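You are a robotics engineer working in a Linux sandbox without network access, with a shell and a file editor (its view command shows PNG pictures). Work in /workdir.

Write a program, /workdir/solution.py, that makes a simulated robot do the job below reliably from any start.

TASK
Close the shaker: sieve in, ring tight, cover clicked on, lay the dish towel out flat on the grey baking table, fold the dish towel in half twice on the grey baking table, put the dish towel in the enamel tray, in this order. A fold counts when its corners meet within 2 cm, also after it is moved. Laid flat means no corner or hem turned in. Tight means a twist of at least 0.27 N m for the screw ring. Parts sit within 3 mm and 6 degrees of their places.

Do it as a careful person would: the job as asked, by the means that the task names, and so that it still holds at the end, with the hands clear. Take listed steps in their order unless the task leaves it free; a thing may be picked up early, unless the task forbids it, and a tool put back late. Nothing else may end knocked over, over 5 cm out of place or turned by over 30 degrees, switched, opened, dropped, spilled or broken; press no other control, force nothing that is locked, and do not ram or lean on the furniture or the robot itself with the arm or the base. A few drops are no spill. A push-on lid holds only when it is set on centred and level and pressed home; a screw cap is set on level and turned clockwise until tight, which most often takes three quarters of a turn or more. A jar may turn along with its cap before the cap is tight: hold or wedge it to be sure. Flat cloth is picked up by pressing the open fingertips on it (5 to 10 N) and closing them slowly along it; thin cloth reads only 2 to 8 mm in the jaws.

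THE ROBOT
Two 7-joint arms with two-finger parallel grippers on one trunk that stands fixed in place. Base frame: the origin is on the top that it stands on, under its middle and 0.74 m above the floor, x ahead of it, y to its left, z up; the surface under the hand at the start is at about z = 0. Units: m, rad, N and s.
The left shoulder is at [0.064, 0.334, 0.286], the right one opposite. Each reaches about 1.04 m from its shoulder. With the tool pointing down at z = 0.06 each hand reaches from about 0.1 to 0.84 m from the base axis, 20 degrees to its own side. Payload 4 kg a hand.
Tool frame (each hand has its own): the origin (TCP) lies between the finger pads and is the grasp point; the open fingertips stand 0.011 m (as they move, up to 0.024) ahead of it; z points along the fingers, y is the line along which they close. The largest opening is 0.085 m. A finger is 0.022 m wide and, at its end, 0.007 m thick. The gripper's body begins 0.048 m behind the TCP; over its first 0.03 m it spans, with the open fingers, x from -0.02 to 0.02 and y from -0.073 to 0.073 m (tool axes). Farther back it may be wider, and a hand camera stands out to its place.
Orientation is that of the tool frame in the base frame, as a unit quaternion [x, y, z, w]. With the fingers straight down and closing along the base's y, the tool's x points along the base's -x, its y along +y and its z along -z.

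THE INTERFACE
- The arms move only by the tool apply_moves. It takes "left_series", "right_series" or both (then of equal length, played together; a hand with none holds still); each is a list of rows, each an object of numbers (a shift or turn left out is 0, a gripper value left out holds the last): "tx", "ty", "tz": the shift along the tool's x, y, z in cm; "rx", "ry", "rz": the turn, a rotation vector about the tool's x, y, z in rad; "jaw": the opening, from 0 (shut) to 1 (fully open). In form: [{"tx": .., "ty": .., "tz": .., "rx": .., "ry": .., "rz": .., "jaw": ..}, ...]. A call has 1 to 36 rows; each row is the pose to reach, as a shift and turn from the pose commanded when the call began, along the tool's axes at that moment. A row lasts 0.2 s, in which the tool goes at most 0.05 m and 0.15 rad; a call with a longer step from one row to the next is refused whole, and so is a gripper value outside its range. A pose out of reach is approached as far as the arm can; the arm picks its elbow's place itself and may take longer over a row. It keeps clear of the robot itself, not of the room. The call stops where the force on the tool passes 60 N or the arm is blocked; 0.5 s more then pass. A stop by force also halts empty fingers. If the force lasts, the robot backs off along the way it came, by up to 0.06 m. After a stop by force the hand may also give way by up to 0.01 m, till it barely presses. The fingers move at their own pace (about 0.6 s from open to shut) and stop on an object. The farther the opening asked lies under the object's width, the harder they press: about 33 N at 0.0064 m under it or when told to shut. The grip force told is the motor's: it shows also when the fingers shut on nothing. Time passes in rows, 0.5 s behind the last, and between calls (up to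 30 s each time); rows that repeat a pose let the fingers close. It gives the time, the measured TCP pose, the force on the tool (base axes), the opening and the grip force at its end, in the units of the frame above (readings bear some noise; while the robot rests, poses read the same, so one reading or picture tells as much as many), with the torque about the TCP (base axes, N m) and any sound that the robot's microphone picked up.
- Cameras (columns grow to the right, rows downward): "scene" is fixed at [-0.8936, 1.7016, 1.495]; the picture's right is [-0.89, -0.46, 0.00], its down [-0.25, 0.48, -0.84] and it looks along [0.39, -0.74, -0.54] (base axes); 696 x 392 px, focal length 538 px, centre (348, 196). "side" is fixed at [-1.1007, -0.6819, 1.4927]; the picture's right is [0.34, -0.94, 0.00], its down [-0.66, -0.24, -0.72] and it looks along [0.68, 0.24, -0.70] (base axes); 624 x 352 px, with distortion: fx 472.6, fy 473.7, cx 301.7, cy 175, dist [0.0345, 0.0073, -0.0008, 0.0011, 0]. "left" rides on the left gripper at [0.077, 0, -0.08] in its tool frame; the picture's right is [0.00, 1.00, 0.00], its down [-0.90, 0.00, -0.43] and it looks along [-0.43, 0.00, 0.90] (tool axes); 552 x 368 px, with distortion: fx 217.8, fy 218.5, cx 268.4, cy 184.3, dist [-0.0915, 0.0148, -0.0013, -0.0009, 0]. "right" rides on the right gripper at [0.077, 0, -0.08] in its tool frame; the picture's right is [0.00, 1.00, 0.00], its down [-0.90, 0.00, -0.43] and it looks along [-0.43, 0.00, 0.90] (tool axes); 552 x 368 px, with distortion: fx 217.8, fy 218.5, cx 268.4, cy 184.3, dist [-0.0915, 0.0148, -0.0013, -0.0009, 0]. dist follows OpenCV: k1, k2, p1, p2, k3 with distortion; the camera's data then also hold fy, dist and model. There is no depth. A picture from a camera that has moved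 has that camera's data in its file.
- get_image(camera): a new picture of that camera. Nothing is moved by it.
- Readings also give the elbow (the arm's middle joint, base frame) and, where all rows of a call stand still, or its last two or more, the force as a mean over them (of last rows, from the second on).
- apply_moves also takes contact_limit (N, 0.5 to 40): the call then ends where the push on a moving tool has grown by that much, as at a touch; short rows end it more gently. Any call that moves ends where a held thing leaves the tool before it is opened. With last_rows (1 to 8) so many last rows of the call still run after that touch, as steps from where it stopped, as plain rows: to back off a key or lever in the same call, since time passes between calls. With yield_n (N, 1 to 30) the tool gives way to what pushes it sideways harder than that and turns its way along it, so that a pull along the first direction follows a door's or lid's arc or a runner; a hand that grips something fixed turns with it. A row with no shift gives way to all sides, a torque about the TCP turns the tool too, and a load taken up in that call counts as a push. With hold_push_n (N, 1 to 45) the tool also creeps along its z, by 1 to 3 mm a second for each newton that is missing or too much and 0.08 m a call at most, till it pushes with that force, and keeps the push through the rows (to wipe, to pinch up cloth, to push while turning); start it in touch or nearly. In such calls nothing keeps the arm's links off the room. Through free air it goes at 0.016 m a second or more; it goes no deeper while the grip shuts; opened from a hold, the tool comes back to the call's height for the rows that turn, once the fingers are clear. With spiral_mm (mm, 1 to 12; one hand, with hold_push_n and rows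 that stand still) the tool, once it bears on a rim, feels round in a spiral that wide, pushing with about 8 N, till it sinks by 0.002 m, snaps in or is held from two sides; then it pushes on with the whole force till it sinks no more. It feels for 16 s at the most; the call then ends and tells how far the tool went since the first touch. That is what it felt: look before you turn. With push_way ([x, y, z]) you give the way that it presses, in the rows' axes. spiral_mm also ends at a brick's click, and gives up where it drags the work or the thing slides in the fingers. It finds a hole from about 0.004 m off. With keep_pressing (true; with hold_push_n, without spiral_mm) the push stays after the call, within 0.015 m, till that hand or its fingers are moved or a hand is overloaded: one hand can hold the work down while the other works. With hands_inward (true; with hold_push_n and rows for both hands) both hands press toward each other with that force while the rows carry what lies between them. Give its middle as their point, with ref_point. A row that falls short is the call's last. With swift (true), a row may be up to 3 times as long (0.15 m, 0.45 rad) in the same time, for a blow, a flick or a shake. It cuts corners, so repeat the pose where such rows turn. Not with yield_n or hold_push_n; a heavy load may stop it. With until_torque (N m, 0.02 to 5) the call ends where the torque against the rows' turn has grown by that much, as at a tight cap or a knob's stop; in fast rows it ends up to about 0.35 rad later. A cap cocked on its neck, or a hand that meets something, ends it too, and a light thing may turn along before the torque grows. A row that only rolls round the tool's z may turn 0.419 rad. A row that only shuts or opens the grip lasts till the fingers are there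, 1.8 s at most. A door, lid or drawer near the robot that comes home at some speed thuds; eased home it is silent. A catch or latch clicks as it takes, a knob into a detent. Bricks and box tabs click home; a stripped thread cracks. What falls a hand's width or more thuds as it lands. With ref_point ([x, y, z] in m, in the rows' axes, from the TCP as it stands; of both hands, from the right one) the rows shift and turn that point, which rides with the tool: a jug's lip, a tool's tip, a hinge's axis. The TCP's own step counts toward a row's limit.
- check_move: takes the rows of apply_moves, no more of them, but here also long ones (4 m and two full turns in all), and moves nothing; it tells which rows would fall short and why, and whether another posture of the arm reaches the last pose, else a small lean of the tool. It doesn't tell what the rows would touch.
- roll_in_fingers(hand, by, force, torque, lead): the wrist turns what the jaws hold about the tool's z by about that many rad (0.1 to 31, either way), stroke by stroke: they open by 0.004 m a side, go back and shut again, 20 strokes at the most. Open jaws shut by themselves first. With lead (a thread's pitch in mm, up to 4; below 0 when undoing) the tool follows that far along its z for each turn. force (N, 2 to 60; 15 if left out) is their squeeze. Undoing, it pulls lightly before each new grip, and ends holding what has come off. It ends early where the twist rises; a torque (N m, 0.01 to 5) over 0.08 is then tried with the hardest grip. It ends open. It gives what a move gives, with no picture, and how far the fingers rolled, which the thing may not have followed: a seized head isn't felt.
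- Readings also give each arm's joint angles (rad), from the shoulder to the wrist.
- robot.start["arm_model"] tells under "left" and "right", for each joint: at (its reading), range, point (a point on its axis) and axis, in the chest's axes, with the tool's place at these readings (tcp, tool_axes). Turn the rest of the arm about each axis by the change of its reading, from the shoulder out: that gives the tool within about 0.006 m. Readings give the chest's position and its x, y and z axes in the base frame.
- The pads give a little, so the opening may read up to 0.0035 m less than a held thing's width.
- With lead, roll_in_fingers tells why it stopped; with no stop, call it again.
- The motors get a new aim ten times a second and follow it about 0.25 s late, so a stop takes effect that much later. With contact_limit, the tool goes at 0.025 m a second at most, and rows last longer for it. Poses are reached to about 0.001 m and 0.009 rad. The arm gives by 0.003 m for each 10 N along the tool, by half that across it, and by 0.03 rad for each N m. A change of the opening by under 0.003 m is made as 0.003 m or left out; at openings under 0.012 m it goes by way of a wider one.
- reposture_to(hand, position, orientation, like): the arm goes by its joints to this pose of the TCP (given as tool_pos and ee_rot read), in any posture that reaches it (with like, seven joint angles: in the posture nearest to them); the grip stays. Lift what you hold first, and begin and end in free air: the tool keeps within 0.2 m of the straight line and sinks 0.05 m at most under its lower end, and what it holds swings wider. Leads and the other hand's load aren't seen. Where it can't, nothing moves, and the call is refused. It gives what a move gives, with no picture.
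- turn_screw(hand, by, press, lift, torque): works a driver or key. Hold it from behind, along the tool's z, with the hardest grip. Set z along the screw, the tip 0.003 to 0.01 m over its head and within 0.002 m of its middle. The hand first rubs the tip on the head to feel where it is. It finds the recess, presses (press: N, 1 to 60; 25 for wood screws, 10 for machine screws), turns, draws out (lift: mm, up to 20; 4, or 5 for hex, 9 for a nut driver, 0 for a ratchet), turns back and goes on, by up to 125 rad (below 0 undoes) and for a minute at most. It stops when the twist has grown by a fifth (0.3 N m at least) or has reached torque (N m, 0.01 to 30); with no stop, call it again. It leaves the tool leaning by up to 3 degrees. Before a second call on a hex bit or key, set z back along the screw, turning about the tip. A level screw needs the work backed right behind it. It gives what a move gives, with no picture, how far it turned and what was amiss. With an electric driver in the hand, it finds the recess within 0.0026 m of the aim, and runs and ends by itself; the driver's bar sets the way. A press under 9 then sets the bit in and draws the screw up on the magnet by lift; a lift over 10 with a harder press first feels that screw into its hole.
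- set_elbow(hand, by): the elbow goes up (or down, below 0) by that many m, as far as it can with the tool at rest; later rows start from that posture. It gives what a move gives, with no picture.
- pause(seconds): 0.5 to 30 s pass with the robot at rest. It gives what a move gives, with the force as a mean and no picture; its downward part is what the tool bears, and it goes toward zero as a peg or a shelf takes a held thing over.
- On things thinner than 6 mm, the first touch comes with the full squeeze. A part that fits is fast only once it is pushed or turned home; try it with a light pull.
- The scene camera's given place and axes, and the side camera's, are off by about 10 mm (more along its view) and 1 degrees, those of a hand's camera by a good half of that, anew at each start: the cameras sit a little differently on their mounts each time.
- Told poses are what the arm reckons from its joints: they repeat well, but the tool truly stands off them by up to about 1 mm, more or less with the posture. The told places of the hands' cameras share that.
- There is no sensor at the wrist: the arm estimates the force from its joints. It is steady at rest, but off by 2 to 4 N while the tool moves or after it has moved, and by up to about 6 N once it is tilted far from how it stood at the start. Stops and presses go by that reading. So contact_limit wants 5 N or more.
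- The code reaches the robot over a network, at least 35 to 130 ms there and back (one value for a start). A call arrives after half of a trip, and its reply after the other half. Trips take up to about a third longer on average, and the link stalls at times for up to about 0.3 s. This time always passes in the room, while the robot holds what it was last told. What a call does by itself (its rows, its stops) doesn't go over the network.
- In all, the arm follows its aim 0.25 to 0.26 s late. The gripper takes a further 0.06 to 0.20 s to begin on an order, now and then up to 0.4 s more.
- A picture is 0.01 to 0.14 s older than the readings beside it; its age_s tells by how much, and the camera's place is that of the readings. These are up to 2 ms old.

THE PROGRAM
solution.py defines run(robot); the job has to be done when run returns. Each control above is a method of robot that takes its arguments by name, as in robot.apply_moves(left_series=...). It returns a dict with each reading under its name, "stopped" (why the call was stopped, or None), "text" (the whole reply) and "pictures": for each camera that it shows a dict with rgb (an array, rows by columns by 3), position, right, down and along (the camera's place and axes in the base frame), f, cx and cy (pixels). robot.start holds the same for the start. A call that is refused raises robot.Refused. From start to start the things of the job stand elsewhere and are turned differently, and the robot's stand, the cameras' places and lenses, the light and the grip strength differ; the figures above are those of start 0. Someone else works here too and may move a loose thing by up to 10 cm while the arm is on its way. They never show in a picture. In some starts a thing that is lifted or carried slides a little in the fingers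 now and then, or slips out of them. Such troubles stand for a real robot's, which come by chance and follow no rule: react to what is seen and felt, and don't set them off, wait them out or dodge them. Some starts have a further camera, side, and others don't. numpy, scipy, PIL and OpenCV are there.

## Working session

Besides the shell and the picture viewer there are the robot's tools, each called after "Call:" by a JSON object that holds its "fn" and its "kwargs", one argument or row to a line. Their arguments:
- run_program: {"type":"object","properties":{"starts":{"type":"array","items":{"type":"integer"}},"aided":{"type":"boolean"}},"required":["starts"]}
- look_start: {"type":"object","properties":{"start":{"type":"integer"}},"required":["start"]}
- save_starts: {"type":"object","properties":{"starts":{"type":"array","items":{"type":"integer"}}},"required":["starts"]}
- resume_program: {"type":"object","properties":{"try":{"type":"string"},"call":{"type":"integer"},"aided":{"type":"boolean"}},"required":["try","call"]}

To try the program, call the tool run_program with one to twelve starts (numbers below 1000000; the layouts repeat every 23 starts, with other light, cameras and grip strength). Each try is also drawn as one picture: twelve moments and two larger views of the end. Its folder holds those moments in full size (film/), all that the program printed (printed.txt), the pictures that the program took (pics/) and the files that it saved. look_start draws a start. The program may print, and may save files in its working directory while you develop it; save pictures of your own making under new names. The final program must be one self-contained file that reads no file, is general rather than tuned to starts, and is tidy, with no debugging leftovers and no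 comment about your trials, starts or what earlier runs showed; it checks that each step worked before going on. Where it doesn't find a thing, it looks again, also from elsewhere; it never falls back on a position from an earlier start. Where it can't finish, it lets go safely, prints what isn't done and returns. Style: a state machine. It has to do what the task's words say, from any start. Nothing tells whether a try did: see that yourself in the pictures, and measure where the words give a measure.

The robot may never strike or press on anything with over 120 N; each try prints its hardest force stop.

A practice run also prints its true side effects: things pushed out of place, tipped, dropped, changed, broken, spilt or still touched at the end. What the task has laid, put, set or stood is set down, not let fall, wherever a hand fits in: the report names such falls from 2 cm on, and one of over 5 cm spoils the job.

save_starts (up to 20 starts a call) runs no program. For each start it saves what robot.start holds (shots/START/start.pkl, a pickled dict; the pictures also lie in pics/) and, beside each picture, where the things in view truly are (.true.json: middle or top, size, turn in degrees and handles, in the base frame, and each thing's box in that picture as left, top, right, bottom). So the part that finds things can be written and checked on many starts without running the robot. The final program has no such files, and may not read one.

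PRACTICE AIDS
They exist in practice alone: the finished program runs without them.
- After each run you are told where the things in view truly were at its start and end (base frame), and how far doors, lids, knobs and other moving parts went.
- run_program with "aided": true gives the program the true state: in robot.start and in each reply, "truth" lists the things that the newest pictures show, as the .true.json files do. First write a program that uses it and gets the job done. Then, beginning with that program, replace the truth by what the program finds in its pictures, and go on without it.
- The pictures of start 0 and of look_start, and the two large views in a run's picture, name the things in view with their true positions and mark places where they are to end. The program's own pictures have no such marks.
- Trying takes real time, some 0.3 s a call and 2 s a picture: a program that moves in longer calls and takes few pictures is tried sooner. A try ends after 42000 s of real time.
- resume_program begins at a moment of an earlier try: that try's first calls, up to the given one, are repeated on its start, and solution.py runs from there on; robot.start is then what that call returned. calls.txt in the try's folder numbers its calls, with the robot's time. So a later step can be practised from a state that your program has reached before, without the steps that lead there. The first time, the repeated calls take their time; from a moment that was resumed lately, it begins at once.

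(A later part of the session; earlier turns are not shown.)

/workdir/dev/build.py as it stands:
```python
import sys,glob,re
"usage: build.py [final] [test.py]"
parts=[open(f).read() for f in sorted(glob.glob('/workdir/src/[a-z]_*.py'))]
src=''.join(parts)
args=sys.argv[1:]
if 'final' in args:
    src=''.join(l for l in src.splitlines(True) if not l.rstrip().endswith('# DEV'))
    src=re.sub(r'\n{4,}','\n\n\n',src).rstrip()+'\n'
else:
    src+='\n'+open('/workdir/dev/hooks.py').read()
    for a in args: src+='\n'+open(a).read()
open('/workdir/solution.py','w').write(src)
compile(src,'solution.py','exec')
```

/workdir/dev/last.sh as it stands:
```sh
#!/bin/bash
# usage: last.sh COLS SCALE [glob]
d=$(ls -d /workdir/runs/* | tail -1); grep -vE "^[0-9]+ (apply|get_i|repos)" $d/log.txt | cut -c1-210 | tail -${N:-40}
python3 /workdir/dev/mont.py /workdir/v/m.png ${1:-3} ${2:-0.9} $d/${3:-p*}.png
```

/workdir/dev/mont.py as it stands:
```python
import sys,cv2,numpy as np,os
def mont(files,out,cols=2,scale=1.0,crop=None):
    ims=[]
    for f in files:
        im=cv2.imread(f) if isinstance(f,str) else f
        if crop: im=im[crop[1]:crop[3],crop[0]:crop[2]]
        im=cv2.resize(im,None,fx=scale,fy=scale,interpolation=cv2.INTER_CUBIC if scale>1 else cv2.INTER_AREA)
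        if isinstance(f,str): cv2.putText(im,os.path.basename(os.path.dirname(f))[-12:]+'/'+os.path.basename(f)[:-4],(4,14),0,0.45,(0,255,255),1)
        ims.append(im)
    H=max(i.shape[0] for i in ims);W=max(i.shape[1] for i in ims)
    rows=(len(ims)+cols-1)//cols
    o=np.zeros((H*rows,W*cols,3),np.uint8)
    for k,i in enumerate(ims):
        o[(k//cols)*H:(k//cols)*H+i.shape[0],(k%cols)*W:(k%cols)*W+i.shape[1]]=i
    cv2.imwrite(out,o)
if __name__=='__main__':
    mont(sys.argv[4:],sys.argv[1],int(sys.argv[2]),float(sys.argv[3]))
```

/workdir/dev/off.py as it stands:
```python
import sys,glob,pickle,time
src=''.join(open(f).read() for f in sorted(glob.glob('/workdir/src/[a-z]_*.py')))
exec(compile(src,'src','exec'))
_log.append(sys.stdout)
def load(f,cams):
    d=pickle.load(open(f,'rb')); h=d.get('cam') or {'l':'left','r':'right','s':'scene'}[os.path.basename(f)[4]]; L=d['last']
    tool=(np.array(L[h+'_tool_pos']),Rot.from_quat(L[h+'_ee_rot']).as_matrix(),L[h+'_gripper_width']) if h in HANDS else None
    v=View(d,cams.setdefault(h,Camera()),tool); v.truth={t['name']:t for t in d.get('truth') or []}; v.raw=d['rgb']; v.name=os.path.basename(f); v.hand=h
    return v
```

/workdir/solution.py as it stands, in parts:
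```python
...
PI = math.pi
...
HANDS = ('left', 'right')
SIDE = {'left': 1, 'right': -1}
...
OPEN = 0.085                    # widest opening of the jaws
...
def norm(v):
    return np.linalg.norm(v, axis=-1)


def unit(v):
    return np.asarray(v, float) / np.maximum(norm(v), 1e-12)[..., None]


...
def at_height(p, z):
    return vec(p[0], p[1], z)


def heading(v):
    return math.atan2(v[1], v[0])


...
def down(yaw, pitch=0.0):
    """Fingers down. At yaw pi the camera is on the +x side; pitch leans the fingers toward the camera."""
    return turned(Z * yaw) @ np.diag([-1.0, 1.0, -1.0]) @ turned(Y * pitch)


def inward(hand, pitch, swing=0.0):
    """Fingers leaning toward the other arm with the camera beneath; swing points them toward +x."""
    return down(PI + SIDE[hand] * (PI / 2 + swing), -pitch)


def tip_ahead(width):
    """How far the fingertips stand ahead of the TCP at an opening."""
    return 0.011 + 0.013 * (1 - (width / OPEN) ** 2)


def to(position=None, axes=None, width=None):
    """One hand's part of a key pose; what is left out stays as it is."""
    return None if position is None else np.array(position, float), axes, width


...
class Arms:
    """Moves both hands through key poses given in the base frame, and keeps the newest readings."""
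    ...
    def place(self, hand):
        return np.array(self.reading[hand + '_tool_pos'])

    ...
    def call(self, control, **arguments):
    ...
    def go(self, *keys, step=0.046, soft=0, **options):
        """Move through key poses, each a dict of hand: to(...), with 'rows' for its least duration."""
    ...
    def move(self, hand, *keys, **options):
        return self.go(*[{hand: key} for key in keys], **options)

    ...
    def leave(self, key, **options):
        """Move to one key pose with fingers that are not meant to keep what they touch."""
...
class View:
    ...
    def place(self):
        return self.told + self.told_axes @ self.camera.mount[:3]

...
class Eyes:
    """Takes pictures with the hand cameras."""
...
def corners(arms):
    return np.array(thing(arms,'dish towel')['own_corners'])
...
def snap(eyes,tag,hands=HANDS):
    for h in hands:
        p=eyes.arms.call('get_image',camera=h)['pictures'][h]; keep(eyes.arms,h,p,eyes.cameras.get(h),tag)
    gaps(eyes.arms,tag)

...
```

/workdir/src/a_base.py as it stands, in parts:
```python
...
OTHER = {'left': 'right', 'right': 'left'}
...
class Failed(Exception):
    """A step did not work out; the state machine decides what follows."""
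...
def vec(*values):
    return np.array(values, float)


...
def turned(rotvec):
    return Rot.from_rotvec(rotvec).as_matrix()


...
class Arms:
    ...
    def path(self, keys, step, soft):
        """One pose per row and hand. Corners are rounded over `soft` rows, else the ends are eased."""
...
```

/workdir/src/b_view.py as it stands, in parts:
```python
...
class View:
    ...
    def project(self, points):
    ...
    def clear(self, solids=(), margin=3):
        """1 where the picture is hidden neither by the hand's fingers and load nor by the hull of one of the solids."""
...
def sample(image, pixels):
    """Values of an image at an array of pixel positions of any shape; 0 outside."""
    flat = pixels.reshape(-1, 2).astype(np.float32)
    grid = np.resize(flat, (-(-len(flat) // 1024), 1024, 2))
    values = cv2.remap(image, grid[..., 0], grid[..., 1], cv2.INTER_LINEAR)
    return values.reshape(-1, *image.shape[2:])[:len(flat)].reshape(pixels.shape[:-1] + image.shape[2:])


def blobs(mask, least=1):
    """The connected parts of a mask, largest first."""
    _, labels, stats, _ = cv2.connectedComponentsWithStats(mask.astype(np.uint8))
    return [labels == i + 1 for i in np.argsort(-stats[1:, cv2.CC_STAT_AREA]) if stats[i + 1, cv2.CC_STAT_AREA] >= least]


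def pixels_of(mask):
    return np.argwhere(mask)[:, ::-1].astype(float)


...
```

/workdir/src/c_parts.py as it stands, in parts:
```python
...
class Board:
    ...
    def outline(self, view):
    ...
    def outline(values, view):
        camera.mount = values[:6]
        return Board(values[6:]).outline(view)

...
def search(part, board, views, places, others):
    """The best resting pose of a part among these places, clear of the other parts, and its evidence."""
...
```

View /workdir/v/m.png

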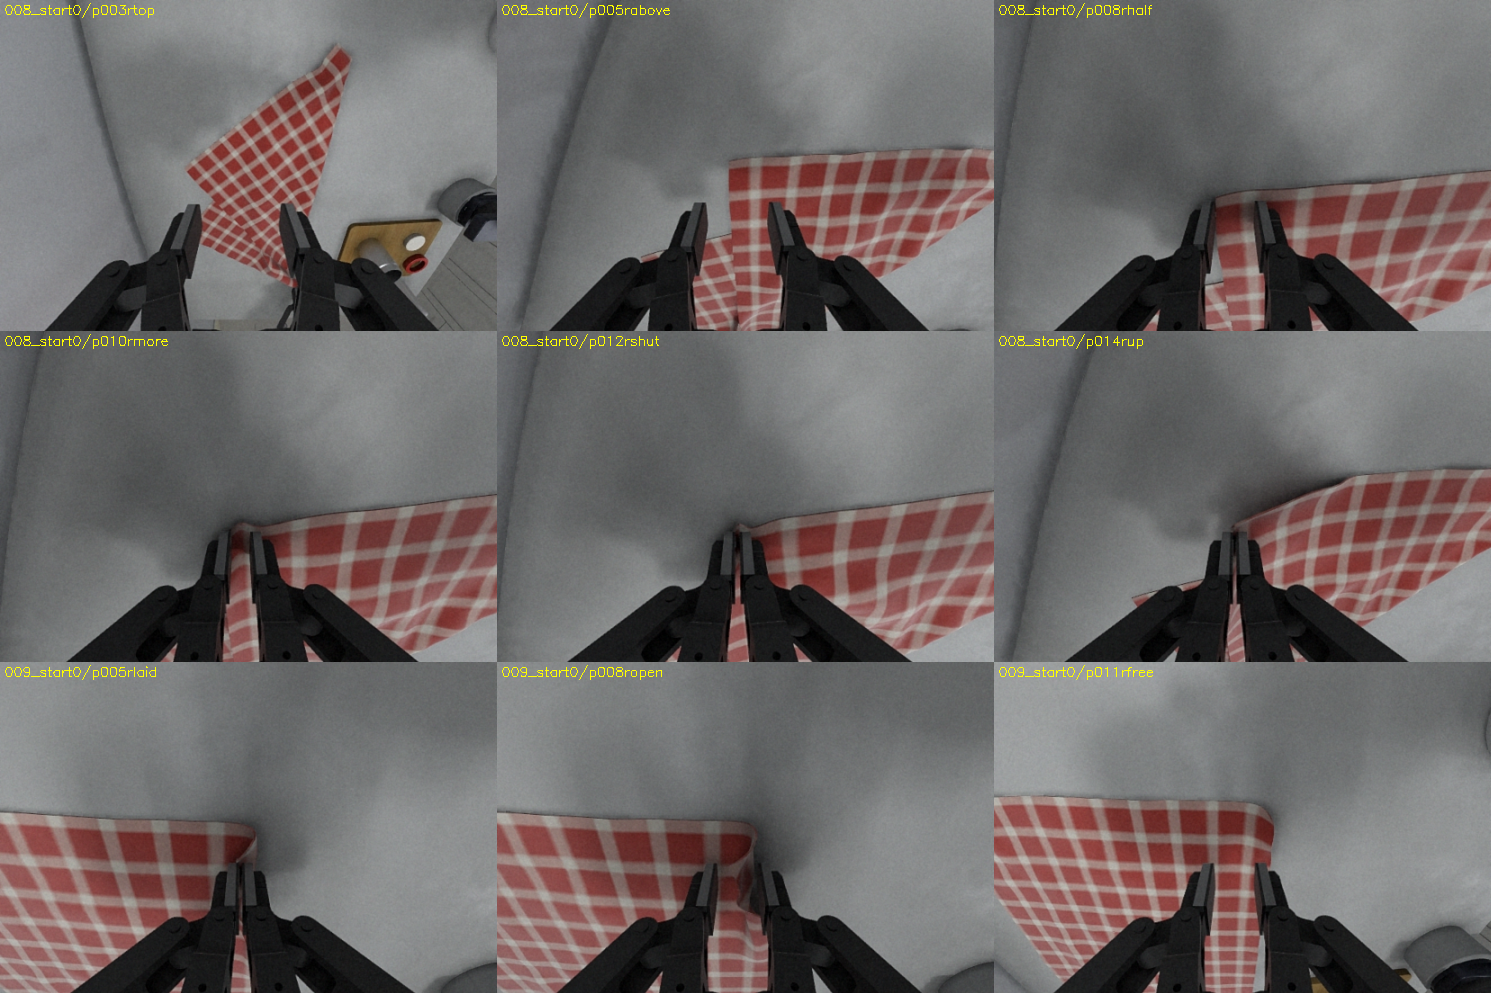

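```bash
cd /workdir; sed -n '/^def run/,$p' runs/018_start0/solution.py | head -8 | cut -c1-330; cat > dev/t.py <<'EOF'
def pinch(arms,spots,w,push=7,z=0.004,rate=0.01):
    arms.go({h:to(at_height(p,0.07),R,w) for h,(p,R) in spots.items()},{h:to(at_height(p,tip_ahead(w)+z)) for h,(p,R) in spots.items()})
    js=[j/OPEN for j in np.arange(w-rate,0.008,-rate)]+[0]
    arms.call('apply_moves',**{h+'_series':[{}]*3+[{'jaw':float(j)} for j in js] for h in spots},hold_push_n=push)
def lay(arms,S):
    arms.go({h:to([0.55,SIDE[h]*S,0.40],inward(h,0.6)) for h in HANDS},{h:to([0.645,SIDE[h]*S,0.36],inward(h,0.5)) for h in HANDS},soft=3)
    arms.go(*[{h:to([x,SIDE[h]*S,z],inward(h,p)) for h in HANDS} for x,z,p in((0.645,0.32,0.5),(0.55,0.19,0.4),(0.38,0.06,0.1),(0.33,0.032,0))],soft=2)
def run(robot):
    arms=Arms(robot); e=Eyes(arms); snap(e,'start',['right'])
    c=corners(arms); c[:,2]=0; B=c[3]; u=unit(c[2]-B); n=np.cross(Z,u); n*=np.sign(n@(c[0]-B))
    pinch(arms,{'right':(B+u*0.012+n*0.006,down(heading(u)))},0.04); snap(e,'shut',['right'])
    arms.go({'right':to(at_height(arms.place('right'),0.07))},{'right':to([0.55,-0.15,0.2]),'left':to([0.45,0.2,0.2])},soft=2); snap(e,'up',['right'])
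    L=norm(arms.place('left')-arms.place('right'))
    lay(arms,0.215); snap(e,'laid')
    arms.go({'left':to(width=0.03),'right':to(at_height(arms.place('right'),0.028))})
    arms.call('apply_moves',right_series=[{}]*3+[{'jaw':j} for j in (0.12,0.24,0.36,0.48,0.6)],hold_push_n=6); snap(e,'spread')
    arms.leave({h:to(at_height(arms.place(h),0.08)) for h in HANDS}); snap(e,'free')
    arms.move('right',to([0.37,-0.22,0.08],down(PI*0.9,0.0),OPEN),to([0.40,-0.26,0.05],down(0.05*PI,0.9))) if 0 else None
EOF
python3 dev/build.py dev/t.py
```

```text
def run(robot):
    b=Bot(robot); b.pic('scene'); c=b.corners(); c[:,2]=0; Z=np.array([0,0,1.])
    c[3]=c[0]+c[2]-c[1]; o=unit([-1,-1,0])
    b.go({'right':A(c[3]-o*0.06+Z*0.07,down(PI-0.3,-0.2),0)},{'right':A(c[3]-o*0.05+Z*0.029)},{'right':A(c[3]+o*0.015+Z*0.029),'step':0.02},{'right':A(c[3]+Z*0.12)}); b.pic('right','smooth')
    c=b.corners(); c[:,2]=0; c[3]=c[0]+c[2]-c[1]
    far,near=(c[0]+c[1])/2,(c[2]+c[3])/2; u=unit(far-near); a=math.atan2(u[1],u[0]); v=np.cross(Z,u)
    R={'left':down(a+PI,0.15),'right':down(a+PI,0.3)}
    at,m=b.grip2({'left':far-u*0.02,'right':near+u*0.008},R,0.06,8,via={'left':A([0.55,0.1,0.15],R['left']),'right':A([0.33,-0.1,0.12],R['right'])}); b.snap('shut1')
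```

Call:
{"fn": "resume_program", "kwargs": {
  "try": "008_start0",
  "call": 40,
  "aided": true
}}

```text
start 0: the program ran to its end; ended at 99 s after 17 calls; force stops 0; side effects: none; picture: runs/032_start0/film.png
truly, at the start (base frame, m): sieve top middle [0.218, 0.227, 0.022], turned -108.0 degrees; screw ring middle [0.04, 0.197, 0.02], turned 28.0 degrees; dust cover middle [0.08, 0.115, 0.019], turned -90.0 degrees; dish towel middle [0.241, -0.214, 0.027], its own corners [[0.339, -0.291, 0.001], [0.203, -0.223, 0.001], [0.115, -0.237, 0.003], [0.339, -0.244, 0.043]], 16% lying open; grey baking table top [0.33, -0.23, 0.0], turned 90.0 degrees; towel tray top [0.156, -0.574, 0.004], turned -103.0 degrees; enamel tray middle [0.156, -0.574, 0.014], turned -103.0 degrees
truly, at the end (base frame, m): sieve top middle [0.218, 0.227, 0.022], turned -108.0 degrees; screw ring middle [0.04, 0.197, 0.02], turned 28.0 degrees; dust cover middle [0.08, 0.115, 0.019], turned -90.0 degrees; dish towel middle [0.47, -0.004, 0.003], its own corners [[0.586, -0.253, 0.001], [0.635, 0.236, 0.001], [0.294, 0.225, 0.006], [0.35, -0.227, 0.013]], 85% lying open; grey baking table top [0.33, -0.23, 0.0], turned 90.0 degrees; towel tray top [0.156, -0.574, 0.004], turned -103.0 degrees; shaker can middle [0.195, 0.125, 0.055], turned -90.0 degrees; small drying board middle [0.135, 0.16, 0.006], turned -90.0 degrees; enamel tray middle [0.156, -0.574, 0.014], turned -103.0 degrees
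```

```bash
cd /workdir; dev/last.sh
```

```text
GAPS start (351 -288 1) (621 86 1) (358 265 43) (604 -81 2) 01:461 32:426 03:326 12:320 02:554 13:167 0.56
GAPS shut (363 -293 1) (621 87 1) (358 265 44) (598 -80 1) 01:459 32:422 03:317 12:320 02:559 13:168 0.55
GAPS up (361 -295 1) (621 88 1) (449 213 192) (555 -157 169) 01:462 32:385 03:291 12:285 02:549 13:304 0.44
GAPS laid (587 -253 1) (635 236 1) (329 230 30) (329 -223 8) 01:491 32:453 03:259 12:307 02:548 13:551 0.83
GAPS spread (586 -253 1) (635 236 1) (315 227 28) (354 -221 4) 01:491 32:450 03:234 12:321 02:551 13:536 0.82
GAPS free (586 -253 1) (635 236 1) (294 225 7) (350 -227 13) 01:491 32:455 03:237 12:341 02:560 13:543 0.85
```

View /workdir/v/m.png

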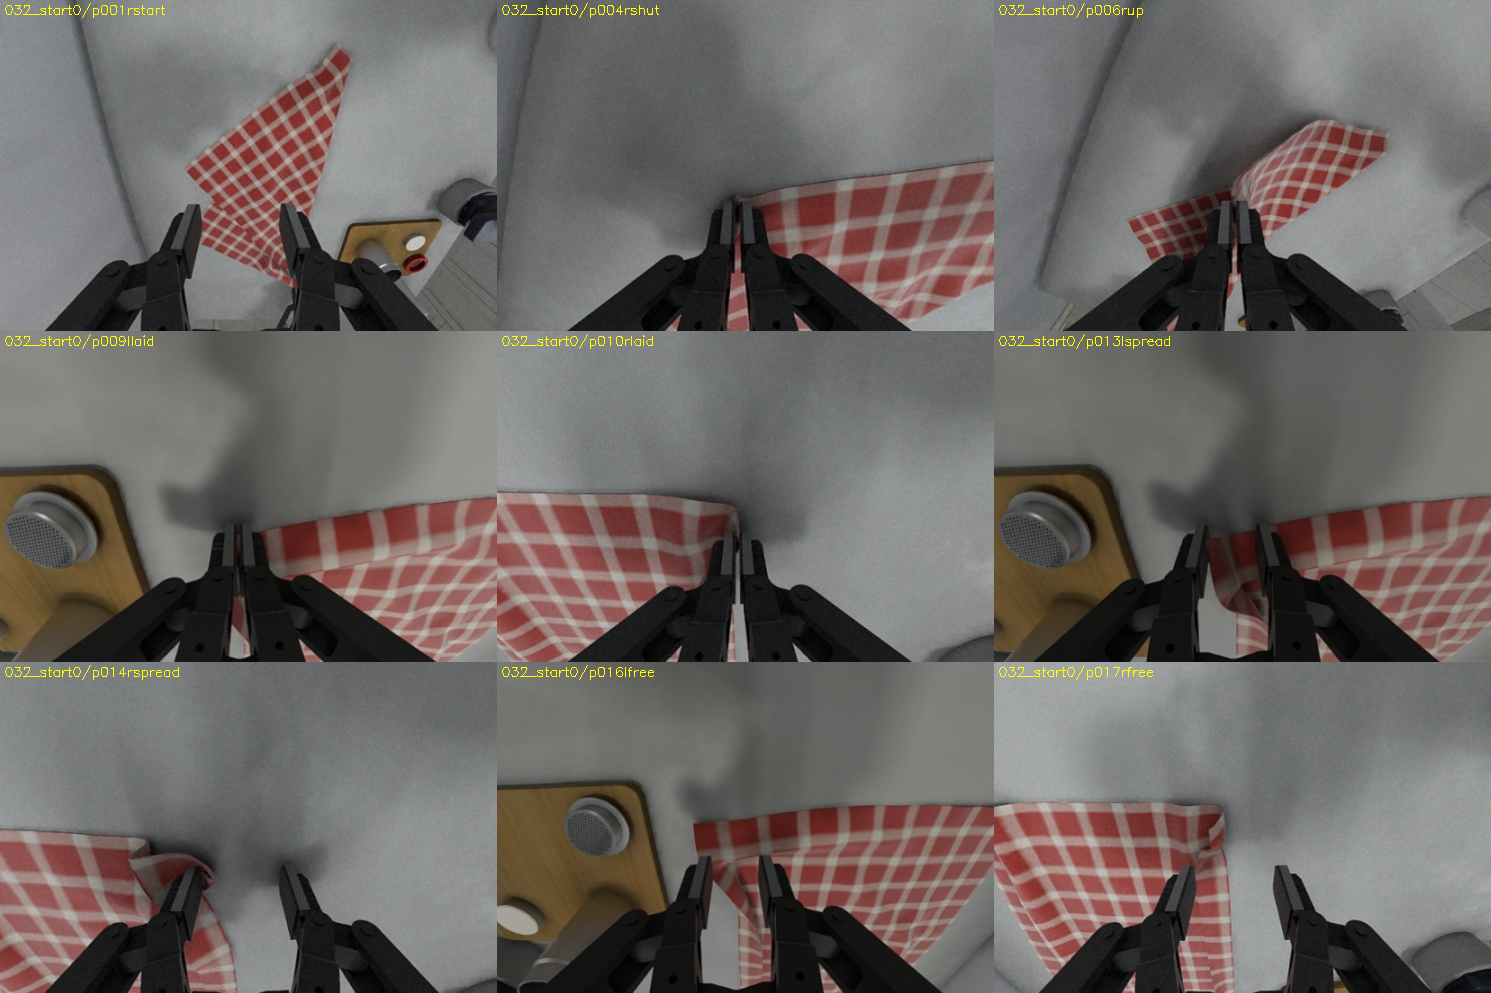

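```bash
cd /workdir; which gcc g++ cc clang tcc rustc go 2>/dev/null; python3 - <<'EOF'
import re,glob,ast,numpy as np
for f in sorted(glob.glob('runs/00[5-9]_*/log.txt'))+sorted(glob.glob('runs/01[0-5]_*/log.txt')):
    out=[];prev=None
    for l in open(f):
        m=re.search(r"pic (\S+) .*'own_corners': (\[\[.*?\]\])",l)
        if m:
            c=np.array(ast.literal_eval(m.group(2))); D=lambda i,j:int(round(1000*np.linalg.norm(c[i]-c[j])))
            if max(D(0,2),D(1,3))>575:
                s='%s 02:%d 13:%d|%d %d %d %d'%(m.group(1)[4:],D(0,2),D(1,3),D(0,1),D(3,2),D(0,3),D(1,2))
                if s.split()[1:3]!=prev: out.append(s)
                prev=s.split()[1:3]
    if out: print(f[5:-8],'; '.join(out[:6]))
EOF
```

```text
009_start0 lfree 02:601 13:581|494 477 337 336
010_start0 s 02:601 13:581|494 477 337 336
011_start0 s 02:601 13:581|494 477 337 336; l1shut 02:606 13:579|487 487 338 338; serr 02:605 13:582|490 486 338 338
012_start0 s 02:601 13:581|494 477 337 336
013_start0 s 02:601 13:581|494 477 337 336; lshut 02:581 13:580|462 484 331 342
014_start0 s 02:601 13:581|494 477 337 336; lnear 02:596 13:569|482 486 315 333; lshut 02:586 13:567|473 487 308 331
015_start0 s 02:601 13:581|494 477 337 336; lshut 02:588 13:564|497 488 298 299
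```

```bash
cd /workdir; python3 - <<'EOF'
import re,glob,ast,numpy as np
for f in sorted(glob.glob('runs/00[5-7]_*/log.txt')):
    out=[];prev=None
    for l in open(f):
        m=re.search(r"pic (\S+) .*'own_corners': (\[\[.*?\]\])",l)
        if m and ('far' in m.group(1) or 'diag' in m.group(1) or 'hang' in m.group(1)):
            c=np.array(ast.literal_eval(m.group(2))); D=lambda i,j:int(round(1000*np.linalg.norm(c[i]-c[j])))
            s='%s 02:%d 13:%d|%d %d %d %d z%s'%(m.group(1)[4:],D(0,2),D(1,3),D(0,1),D(3,2),D(0,3),D(1,2),(c[:,2]*100).astype(int).tolist())
            if s.split()[1:3]!=prev: out.append(s)
            prev=s.split()[1:3]
    if out: print(f[5:-8]); print('   '+'\n   '.join(out[:6]))
EOF
sed -n '/^def look/,/^def run/p' runs/007_start0/solution.py | cut -c1-240; python3 dev/mont.py v/m.png 4 0.68 runs/007_start0/p0[0-3]*.png
```

```text
006_start2
   lfar 02:226 13:219|136 298 86 113 z[61, 48, 39, 69]
007_start0
   lfar 02:538 13:194|425 287 274 121 z[74, 32, 20, 47]
   rfar 02:512 13:142|275 389 137 261 z[23, 49, 74, 36]
   lfar 02:514 13:173|416 279 246 169 z[74, 34, 23, 50]
   ldiag 02:532 13:170|445 424 316 314 z[35, 8, 34, 9]
   rdiag 02:532 13:171|446 423 316 313 z[35, 8, 34, 9]
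   sdiag 02:532 13:171|447 423 316 313 z[35, 8, 34, 9]
007_start2
   lfar 02:314 13:474|346 441 131 85 z[63, 29, 33, 76]
   rfar 02:195 13:512|418 268 96 284 z[32, 74, 48, 23]
   lfar 02:204 13:482|308 378 238 109 z[53, 26, 36, 74]
   ldiag 02:280 13:491|448 450 220 310 z[12, 34, 6, 32]
   rdiag 02:279 13:491|449 448 219 310 z[12, 34, 6, 32]
   sdiag 02:278 13:491|449 448 219 310 z[12, 34, 6, 32]
def look(h): return A([0.36,SG[h]*0.17,0.24],inward(h))
def lowest(b,h):
    s=SG[h]
    b.pic(h,'far')
    oc=b.corners(); c=oc[np.argmin(oc[:,2])]
    b.go({h:A([c[0]+0.09,c[1]+s*0.10,c[2]+0.06],inward(h,1.57,-0.3))}); b.pic(h,'side')
    R=inward(h,1.65,-0.2)
    b.go({h:A(c+[0,0,0.018]-R[:,2]*0.07,R)}); b.pic(h,'near')
    oc=b.corners(); c=oc[np.argmin(oc[:,2])]
    b.go({h:A(c+[0,0,0.016]-R[:,2]*0.004),'step':0.025},{h:A(jaw=0)})
    b.pic(h,'got')
    return np.linalg.norm(b.pose('left')[0]-b.pose('right')[0])
def run(robot):
```

View /workdir/v/m.png

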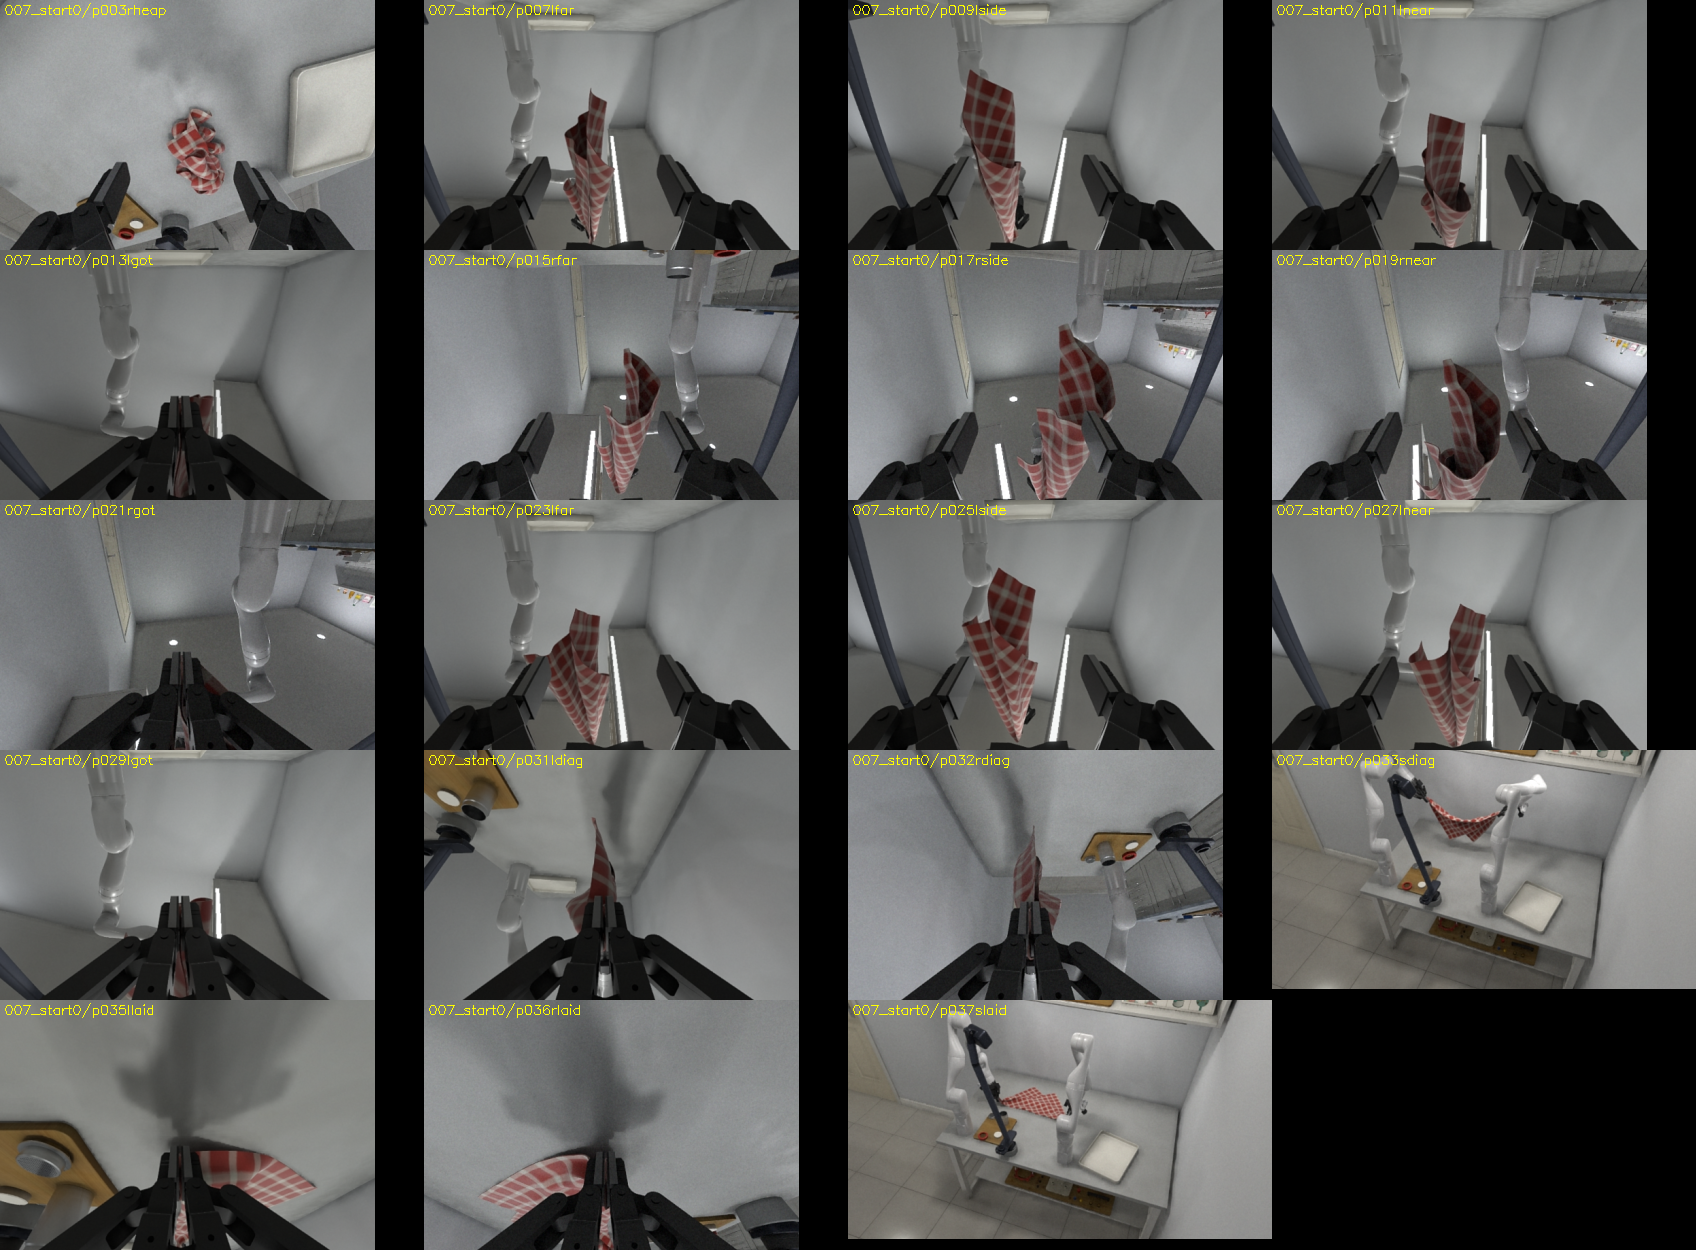

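```bash
cd /workdir; grep -h "^calibrate" runs/02[4-7]_start0/log.txt | cut -c1-200; cat > src/e_sight.py <<'EOF'


# ---------------------------------------------------------------- seeing the towel and the tray

LONG, SHORT = 0.495, 0.336      # the towel's sides


def disc(radius):
    return cv2.getStructuringElement(cv2.MORPH_ELLIPSE, (2 * radius + 1,) * 2)


def dye(view):
    """How much of the towel's red each pixel shows; wood and enamel, which are yellow too, show none."""
    return view.redness - np.maximum(view.yellowness, 0) * 0.8


class Plan:
    """Views joined into a map of a level plane, with a pixel to the millimetre (rows along x, columns along y)."""

    def __init__(self, views, centre, reach, height=0.002):
        self.origin = vec(centre[0] - reach[0], centre[1] - reach[1], height)
        cells = np.moveaxis(np.mgrid[:int(2000 * reach[0]), :int(2000 * reach[1])], 0, -1)
        points = self.world(cells)
        self.dye, self.level, self.yellow, best = (np.zeros(cells.shape[:2], np.float32) for _ in range(4))
        for view in views:
            coarse = view.project(self.world(np.moveaxis(np.mgrid[1.5:len(cells):4, 1.5:cells.shape[1]:4], 0, -1)))
            pixels = cv2.resize(coarse.astype(np.float32), None, fx=4, fy=4)[:len(cells), :cells.shape[1]]
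            pixels = np.pad(pixels, [(0, n - m) for n, m in zip(cells.shape, pixels.shape)], 'edge')
            sharpness = (sample(view.clear(margin=4), pixels) > 0.99) * (view.place[2] - height) / norm(points - view.place) ** 3
            better = sharpness > best
            for target, image in ((self.dye, dye(view)), (self.level, view.level), (self.yellow, view.yellowness)):
                target[better] = sample(image, pixels)[better]
            best = np.maximum(best, sharpness)
        self.seen = best > 0

    def world(self, cells):
        return self.origin + np.concatenate([cells * 0.001, np.zeros(np.shape(cells)[:-1] + (1,))], axis=-1)

    def at(self, image, points):
        return sample(image.astype(np.float32), (points - self.origin)[..., 1::-1] * 1000)
EOF
cat > dev/t_plan.py <<'EOF'
exec(open('/workdir/dev/off.py').read())
sys.path.insert(0,'/workdir/dev'); from mont import mont
cams={}
ims=[]
for fs in (['009_start0/p013rtop','009_start0/p014ltop'],['019_start0/p014ltop1','019_start0/p015rtop1'],['008_start0/p003rtop'],['021_start0/p016rtop2']):
    vs=[load('runs/'+f+'.pkl',cams) for f in fs]; t=time.time()
    p=Plan(vs,(0.48,0),(0.24,0.32)); print(time.time()-t)
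    ims+=[cv2.applyColorMap(np.clip((p.dye+0.2)*200,0,255).astype(np.uint8),cv2.COLORMAP_TURBO)]
mont(ims,'v/m.png',2,1.2)
EOF
python3 dev/t_plan.py
```

```text
0.07882142066955566
0.05089902877807617
0.023131847381591797
0.023037433624267578
```

View /workdir/v/m.png

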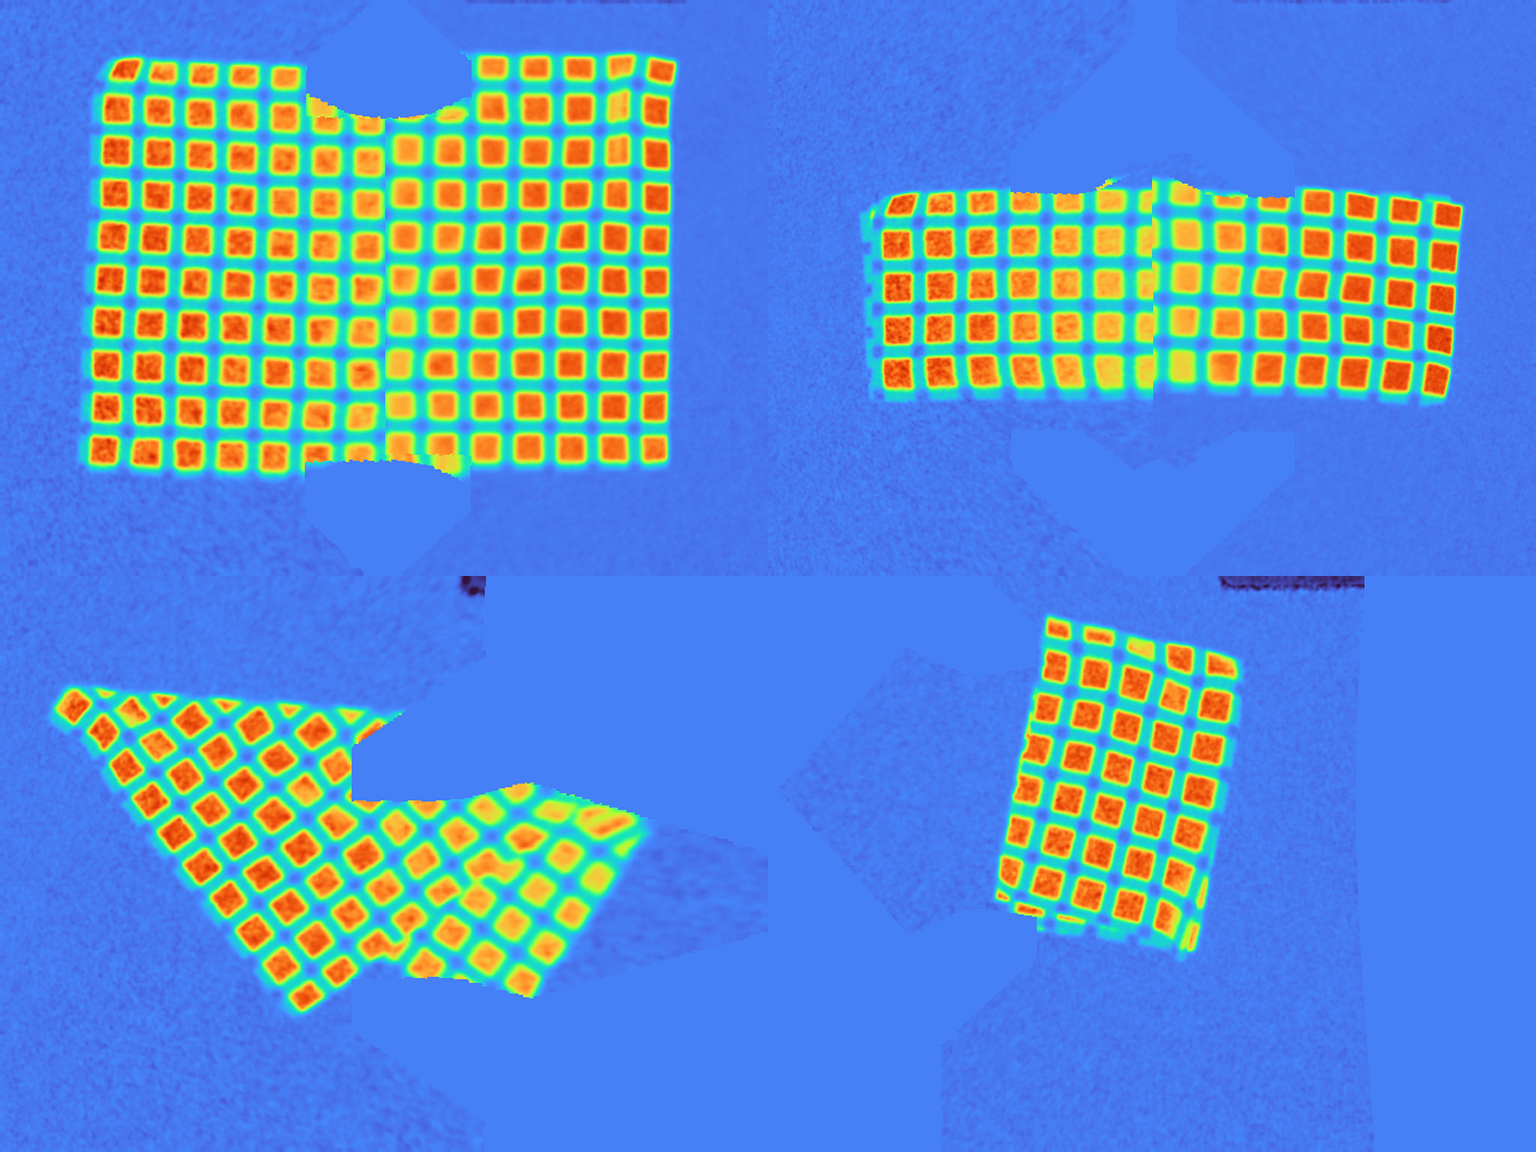

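```bash
cd /workdir; cat >> src/e_sight.py <<'EOF'

    def towel(self):
        """The cells that the towel covers: its checks, with the pale stripes between them closed."""
        dyed = self.dye > np.maximum(0.1, 0.45 * cv2.dilate(self.dye, disc(3)))
        dyed = cv2.morphologyEx(dyed.astype(np.uint8), cv2.MORPH_OPEN, np.ones((3, 3)))
        dyed &= cv2.dilate((self.dye > 0.45).astype(np.uint8), disc(16))
        patches = blobs(cv2.morphologyEx(dyed, cv2.MORPH_CLOSE, disc(9)), 6000)
        if not patches:
            raise Failed('the towel is not in view')
        return patches[0]


class Outline:
    """The edge of the towel on a plan, as points in order round it."""

    def __init__(self, plan):
        self.plan, self.mask = plan, plan.towel()
        cells = max(cv2.findContours(self.mask.astype(np.uint8), cv2.RETR_EXTERNAL, cv2.CHAIN_APPROX_NONE)[0], key=len)
        self.area, cells = cv2.contourArea(cells) * 1e-6, cells[:, 0, ::-1]
        self.points = plan.world(cells) * [1, 1, 0]
        self.true = cv2.erode(plan.seen.astype(np.uint8), disc(4), borderValue=0)[tuple(cells.T)] > 0
        self.centre = plan.world(np.argwhere(self.mask).mean(axis=0)) * [1, 1, 0]

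    def line(self, start, end):
        """The straight piece of edge near a stretch: a point on it, and its direction."""
        along = unit(end - start)
        offsets = self.points[self.true] - start
        near = (0 < offsets @ along) & (offsets @ along < norm(end - start)) & (np.abs(offsets @ np.cross(Z, along)) < 0.02)
        if near.sum() < 25:
            raise Failed("the towel's edge is not in view")
        dx, dy, x, y = cv2.fitLine((offsets[near, :2] * 1000).astype(np.float32), cv2.DIST_L1, 0, 0.01, 0.01).ravel()
        return start + vec(x, y, 0) / 1000, vec(dx, dy, 0) * np.sign(vec(dx, dy, 0) @ along)

    def corner(self, tip, first, second, span=0.11):
        """Where the edges that leave a tip in about these directions meet, and their true directions."""
        for _ in range(2):
            (p, first), (q, second) = (self.line(tip + way * 0.022, tip + way * span) for way in (first, second))
            if abs(first @ second) > 0.9:
                raise Failed('the towel has no corner there')
            tip = p + first * np.linalg.solve(np.c_[first[:2], -second[:2]], (q - p)[:2])[0]
        return tip, first, second

    def tips(self):
        """The square corners that stand out of the outline."""
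        polygon = cv2.approxPolyDP(self.points[:, :2].astype(np.float32), 0.012, True)[:, 0]
        polygon, found = np.c_[polygon, np.zeros(len(polygon))], []
        for before, tip, after in zip(np.roll(polygon, 1, axis=0), polygon, np.roll(polygon, -1, axis=0)):
            try:
                tip, first, second = self.corner(tip, unit(before - tip), unit(after - tip), 0.08)
            except Failed:
                continue
            if abs(first @ second) < 0.3 and self.plan.at(self.mask, tip + (first + second) * 0.025) > 0.5:
                found.append((tip, first, second))
        return found

    def corners(self):
        """The corners of a four-sided towel, anticlockwise, beginning with a long side that runs toward +y or +x."""
        centre, size, angle = cv2.minAreaRect((self.points[:, :2] * 1000).astype(np.float32))
        along = turned(Z * (math.radians(angle) + PI / 2 * (size[1] > size[0])))[:, 0]
        along *= np.sign(along @ (0.5, 1, 0))
        across = np.cross(Z, along)
        return np.array([self.corner((vec(*centre, 0) + along * a * max(size) / 2 + across * b * min(size) / 2) / 1000,
                                     -along * a, -across * b)[0] for a, b in ((-1, -1), (1, -1), (1, 1), (-1, 1))])

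    def bluntness(self, corners):
        return np.array([norm(self.points - corner).min() for corner in corners])


def lowest_ray(view, holder):
    """The line of sight to the lowest point of the towel that hangs from a hand, and that point at the hand's distance."""
    red = cv2.morphologyEx((dye(view) > 0.4).astype(np.uint8), cv2.MORPH_OPEN, np.ones((2, 2)))
    patches = blobs(cv2.morphologyEx(red, cv2.MORPH_CLOSE, disc(9)), 800)
    if not patches:
        raise Failed('no towel hangs from the hand')
    near = cv2.dilate(patches[0].astype(np.uint8), disc(12)) & view.clear().astype(np.uint8)
    dyed = cv2.morphologyEx((dye(view) > 0.17).astype(np.uint8) & near, cv2.MORPH_OPEN, np.ones((3, 3)))
    rays = view.rays(pixels_of(dyed | patches[0]))
    facing = (holder - view.place) * [1, 1, 0]
    points = view.place + rays * (facing @ facing / np.maximum(rays @ facing, 1e-3))[:, None]
    points = points[norm((points - holder)[:, :2]) < 0.16]
    if len(points) < 400:
        raise Failed('no towel hangs from the hand')
    lowest = points[points[:, 2] < np.sort(points[:, 2])[3] + 0.003].mean(axis=0)
    return view.place, unit(lowest - view.place), lowest


def meeting_point(rays, weights):
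    """The point nearest to lines of sight."""
    across = [w * (np.eye(3) - np.outer(way, way)) for (_, way, _), w in zip(rays, weights)]
    return np.linalg.solve(sum(across), sum(a @ origin for a, (origin, _, _) in zip(across, rays)))
EOF
cat > dev/t_plan.py <<'EOF'
exec(open('/workdir/dev/off.py').read())
sys.path.insert(0,'/workdir/dev'); from mont import mont
np.set_printoptions(precision=3,suppress=True)
cams={}
ims=[]
for fs in (['009_start0/p013rtop','009_start0/p014ltop'],['019_start0/p014ltop1','019_start0/p015rtop1'],['008_start0/p003rtop'],['021_start0/p016rtop2']):
    vs=[load('runs/'+f+'.pkl',cams) for f in fs]; t=time.time()
    p=Plan(vs,(0.48,0),(0.24,0.32)); o=Outline(p); print([t[0][:2] for t in o.tips()])
    if 'p003' not in fs[0]: c=o.corners(); print(c[:,:2].tolist(),o.bluntness(c),time.time()-t)
    im=cv2.applyColorMap(np.clip((p.dye+0.2)*200,0,255).astype(np.uint8),cv2.COLORMAP_TURBO)
    for q,tr in zip(((o.points-p.origin)*1000).astype(int),o.true): im[q[0],q[1]]=255*tr
    ims+=[im]
for run in ('007_start0','007_start2'):
    fs=sorted(glob.glob('runs/%s/p*far.pkl'%run))
    for f in fs:
        n=int(os.path.basename(f)[1:4]); rays=[]
        for g in [f]+glob.glob('runs/%s/p%03d*.pkl'%(run,n+2))+glob.glob('runs/%s/p%03d*.pkl'%(run,n+4)):
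            v=load(g,{}); L=pickle.load(open(g,'rb'))['last']; hold=np.array(L[OTHER[v.hand]+'_tool_pos'])
            rays.append(lowest_ray(v,hold if len(rays)<2 else meeting_point(rays,(1,1))))
            c=np.array(v.truth['dish towel']['own_corners']); c=c[c[:,2].argmin()]
            print(v.name,'true',c,'plane',rays[-1][2],end=' | ')
        print('\n   ->',meeting_point(rays[:2],(1,1))-c,meeting_point(rays[1:],(1,3))-c)
mont(ims,'v/m.png',2,1.2)
EOF
python3 dev/t_plan.py
```

```text
[array([0.284, 0.239]), array([ 0.286, -0.238]), array([ 0.624, -0.244]), array([0.624, 0.235])]
[[0.6268333634232449, -0.24799982983133537], [0.6239121410824251, 0.2344768518689308], [0.28559997417952104, 0.2370000000213257], [0.28734388054902654, -0.24098214815421667]] [0.001 0.    0.005 0.011] 0.10261654853820801
[array([ 0.404, -0.244]), array([ 0.576, -0.235]), array([0.575, 0.246]), array([0.406, 0.257]), array([0.406, 0.257]), array([ 0.402, -0.244])]
[[0.5728929642956437, -0.2359304461727168], [0.5766785146424387, 0.24614213599136295], [0.40809131380952884, 0.2561870413873973], [0.40344537953544324, -0.2412436961338354]] [0.009 0.007 0.003 0.011] 0.08252620697021484
[array([ 0.605, -0.069])]
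[array([ 0.274, -0.08 ]), array([ 0.529, -0.134]), array([ 0.534, -0.134]), array([0.556, 0.035]), array([0.308, 0.074])]
[[0.2743120164776793, -0.08083795003444849], [0.5308998355989907, -0.13422827422142786], [0.5542062263173416, 0.034729573625015414], [0.3094252929453474, 0.07783025341095023]] [0.001 0.023 0.003 0.008] 0.05392885208129883
p007lfar.pkl true [0.342 0.024 0.209] plane [ 0.333 -0.062  0.245] | p009lside.pkl true [0.316 0.018 0.208] plane [ 0.267 -0.034  0.218] | p011lnear.pkl true [0.319 0.022 0.209] plane [0.337 0.064 0.192] | 
   -> [0.025 0.041 0.002] [ 0.007  0.013 -0.   ]
p015rfar.pkl true [0.314 0.028 0.233] plane [0.314 0.062 0.257] | p017rside.pkl true [0.311 0.044 0.233] plane [0.308 0.06  0.25 ] | p019rnear.pkl true [0.31  0.058 0.234] plane [0.319 0.042 0.241] | 
   -> [ 0.007 -0.016  0.015] [ 0.007 -0.008  0.011]
p023lfar.pkl true [0.321 0.034 0.236] plane [ 0.297 -0.06   0.276] | p025lside.pkl true [0.33  0.011 0.234] plane [ 0.289 -0.053  0.244] | p027lnear.pkl true [0.327 0.004 0.234] plane [0.325 0.005 0.239] | 
   -> [-0.011  0.003  0.011] [-0.002  0.005  0.004]
p007lfar.pkl true [ 0.356 -0.03   0.297] plane [ 0.329 -0.059  0.318] | p009lside.pkl true [ 0.361 -0.035  0.297] plane [ 0.327 -0.069  0.307] | p011lnear.pkl true [ 0.36  -0.043  0.297] plane [ 0.329 -0.053  0.31 ] | 
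   -> [-0.028 -0.011  0.013] [-0.03  -0.013  0.013]
p015rfar.pkl true [0.304 0.054 0.234] plane [0.299 0.058 0.248] | p017rside.pkl true [0.319 0.057 0.232] plane [0.315 0.063 0.237] | p019rnear.pkl true [0.313 0.055 0.232] plane [0.308 0.085 0.253] | 
   -> [-0.014  0.028  0.014] [-0.001  0.007  0.008]
p023lfar.pkl true [0.333 0.029 0.263] plane [ 0.326 -0.062  0.311] | p025lside.pkl true [0.317 0.042 0.26 ] plane [ 0.263 -0.035  0.275] | p027lnear.pkl true [0.321 0.04  0.259] plane [0.33  0.057 0.255] | 
   -> [0.015 0.015 0.002] [0.004 0.002 0.005]
```

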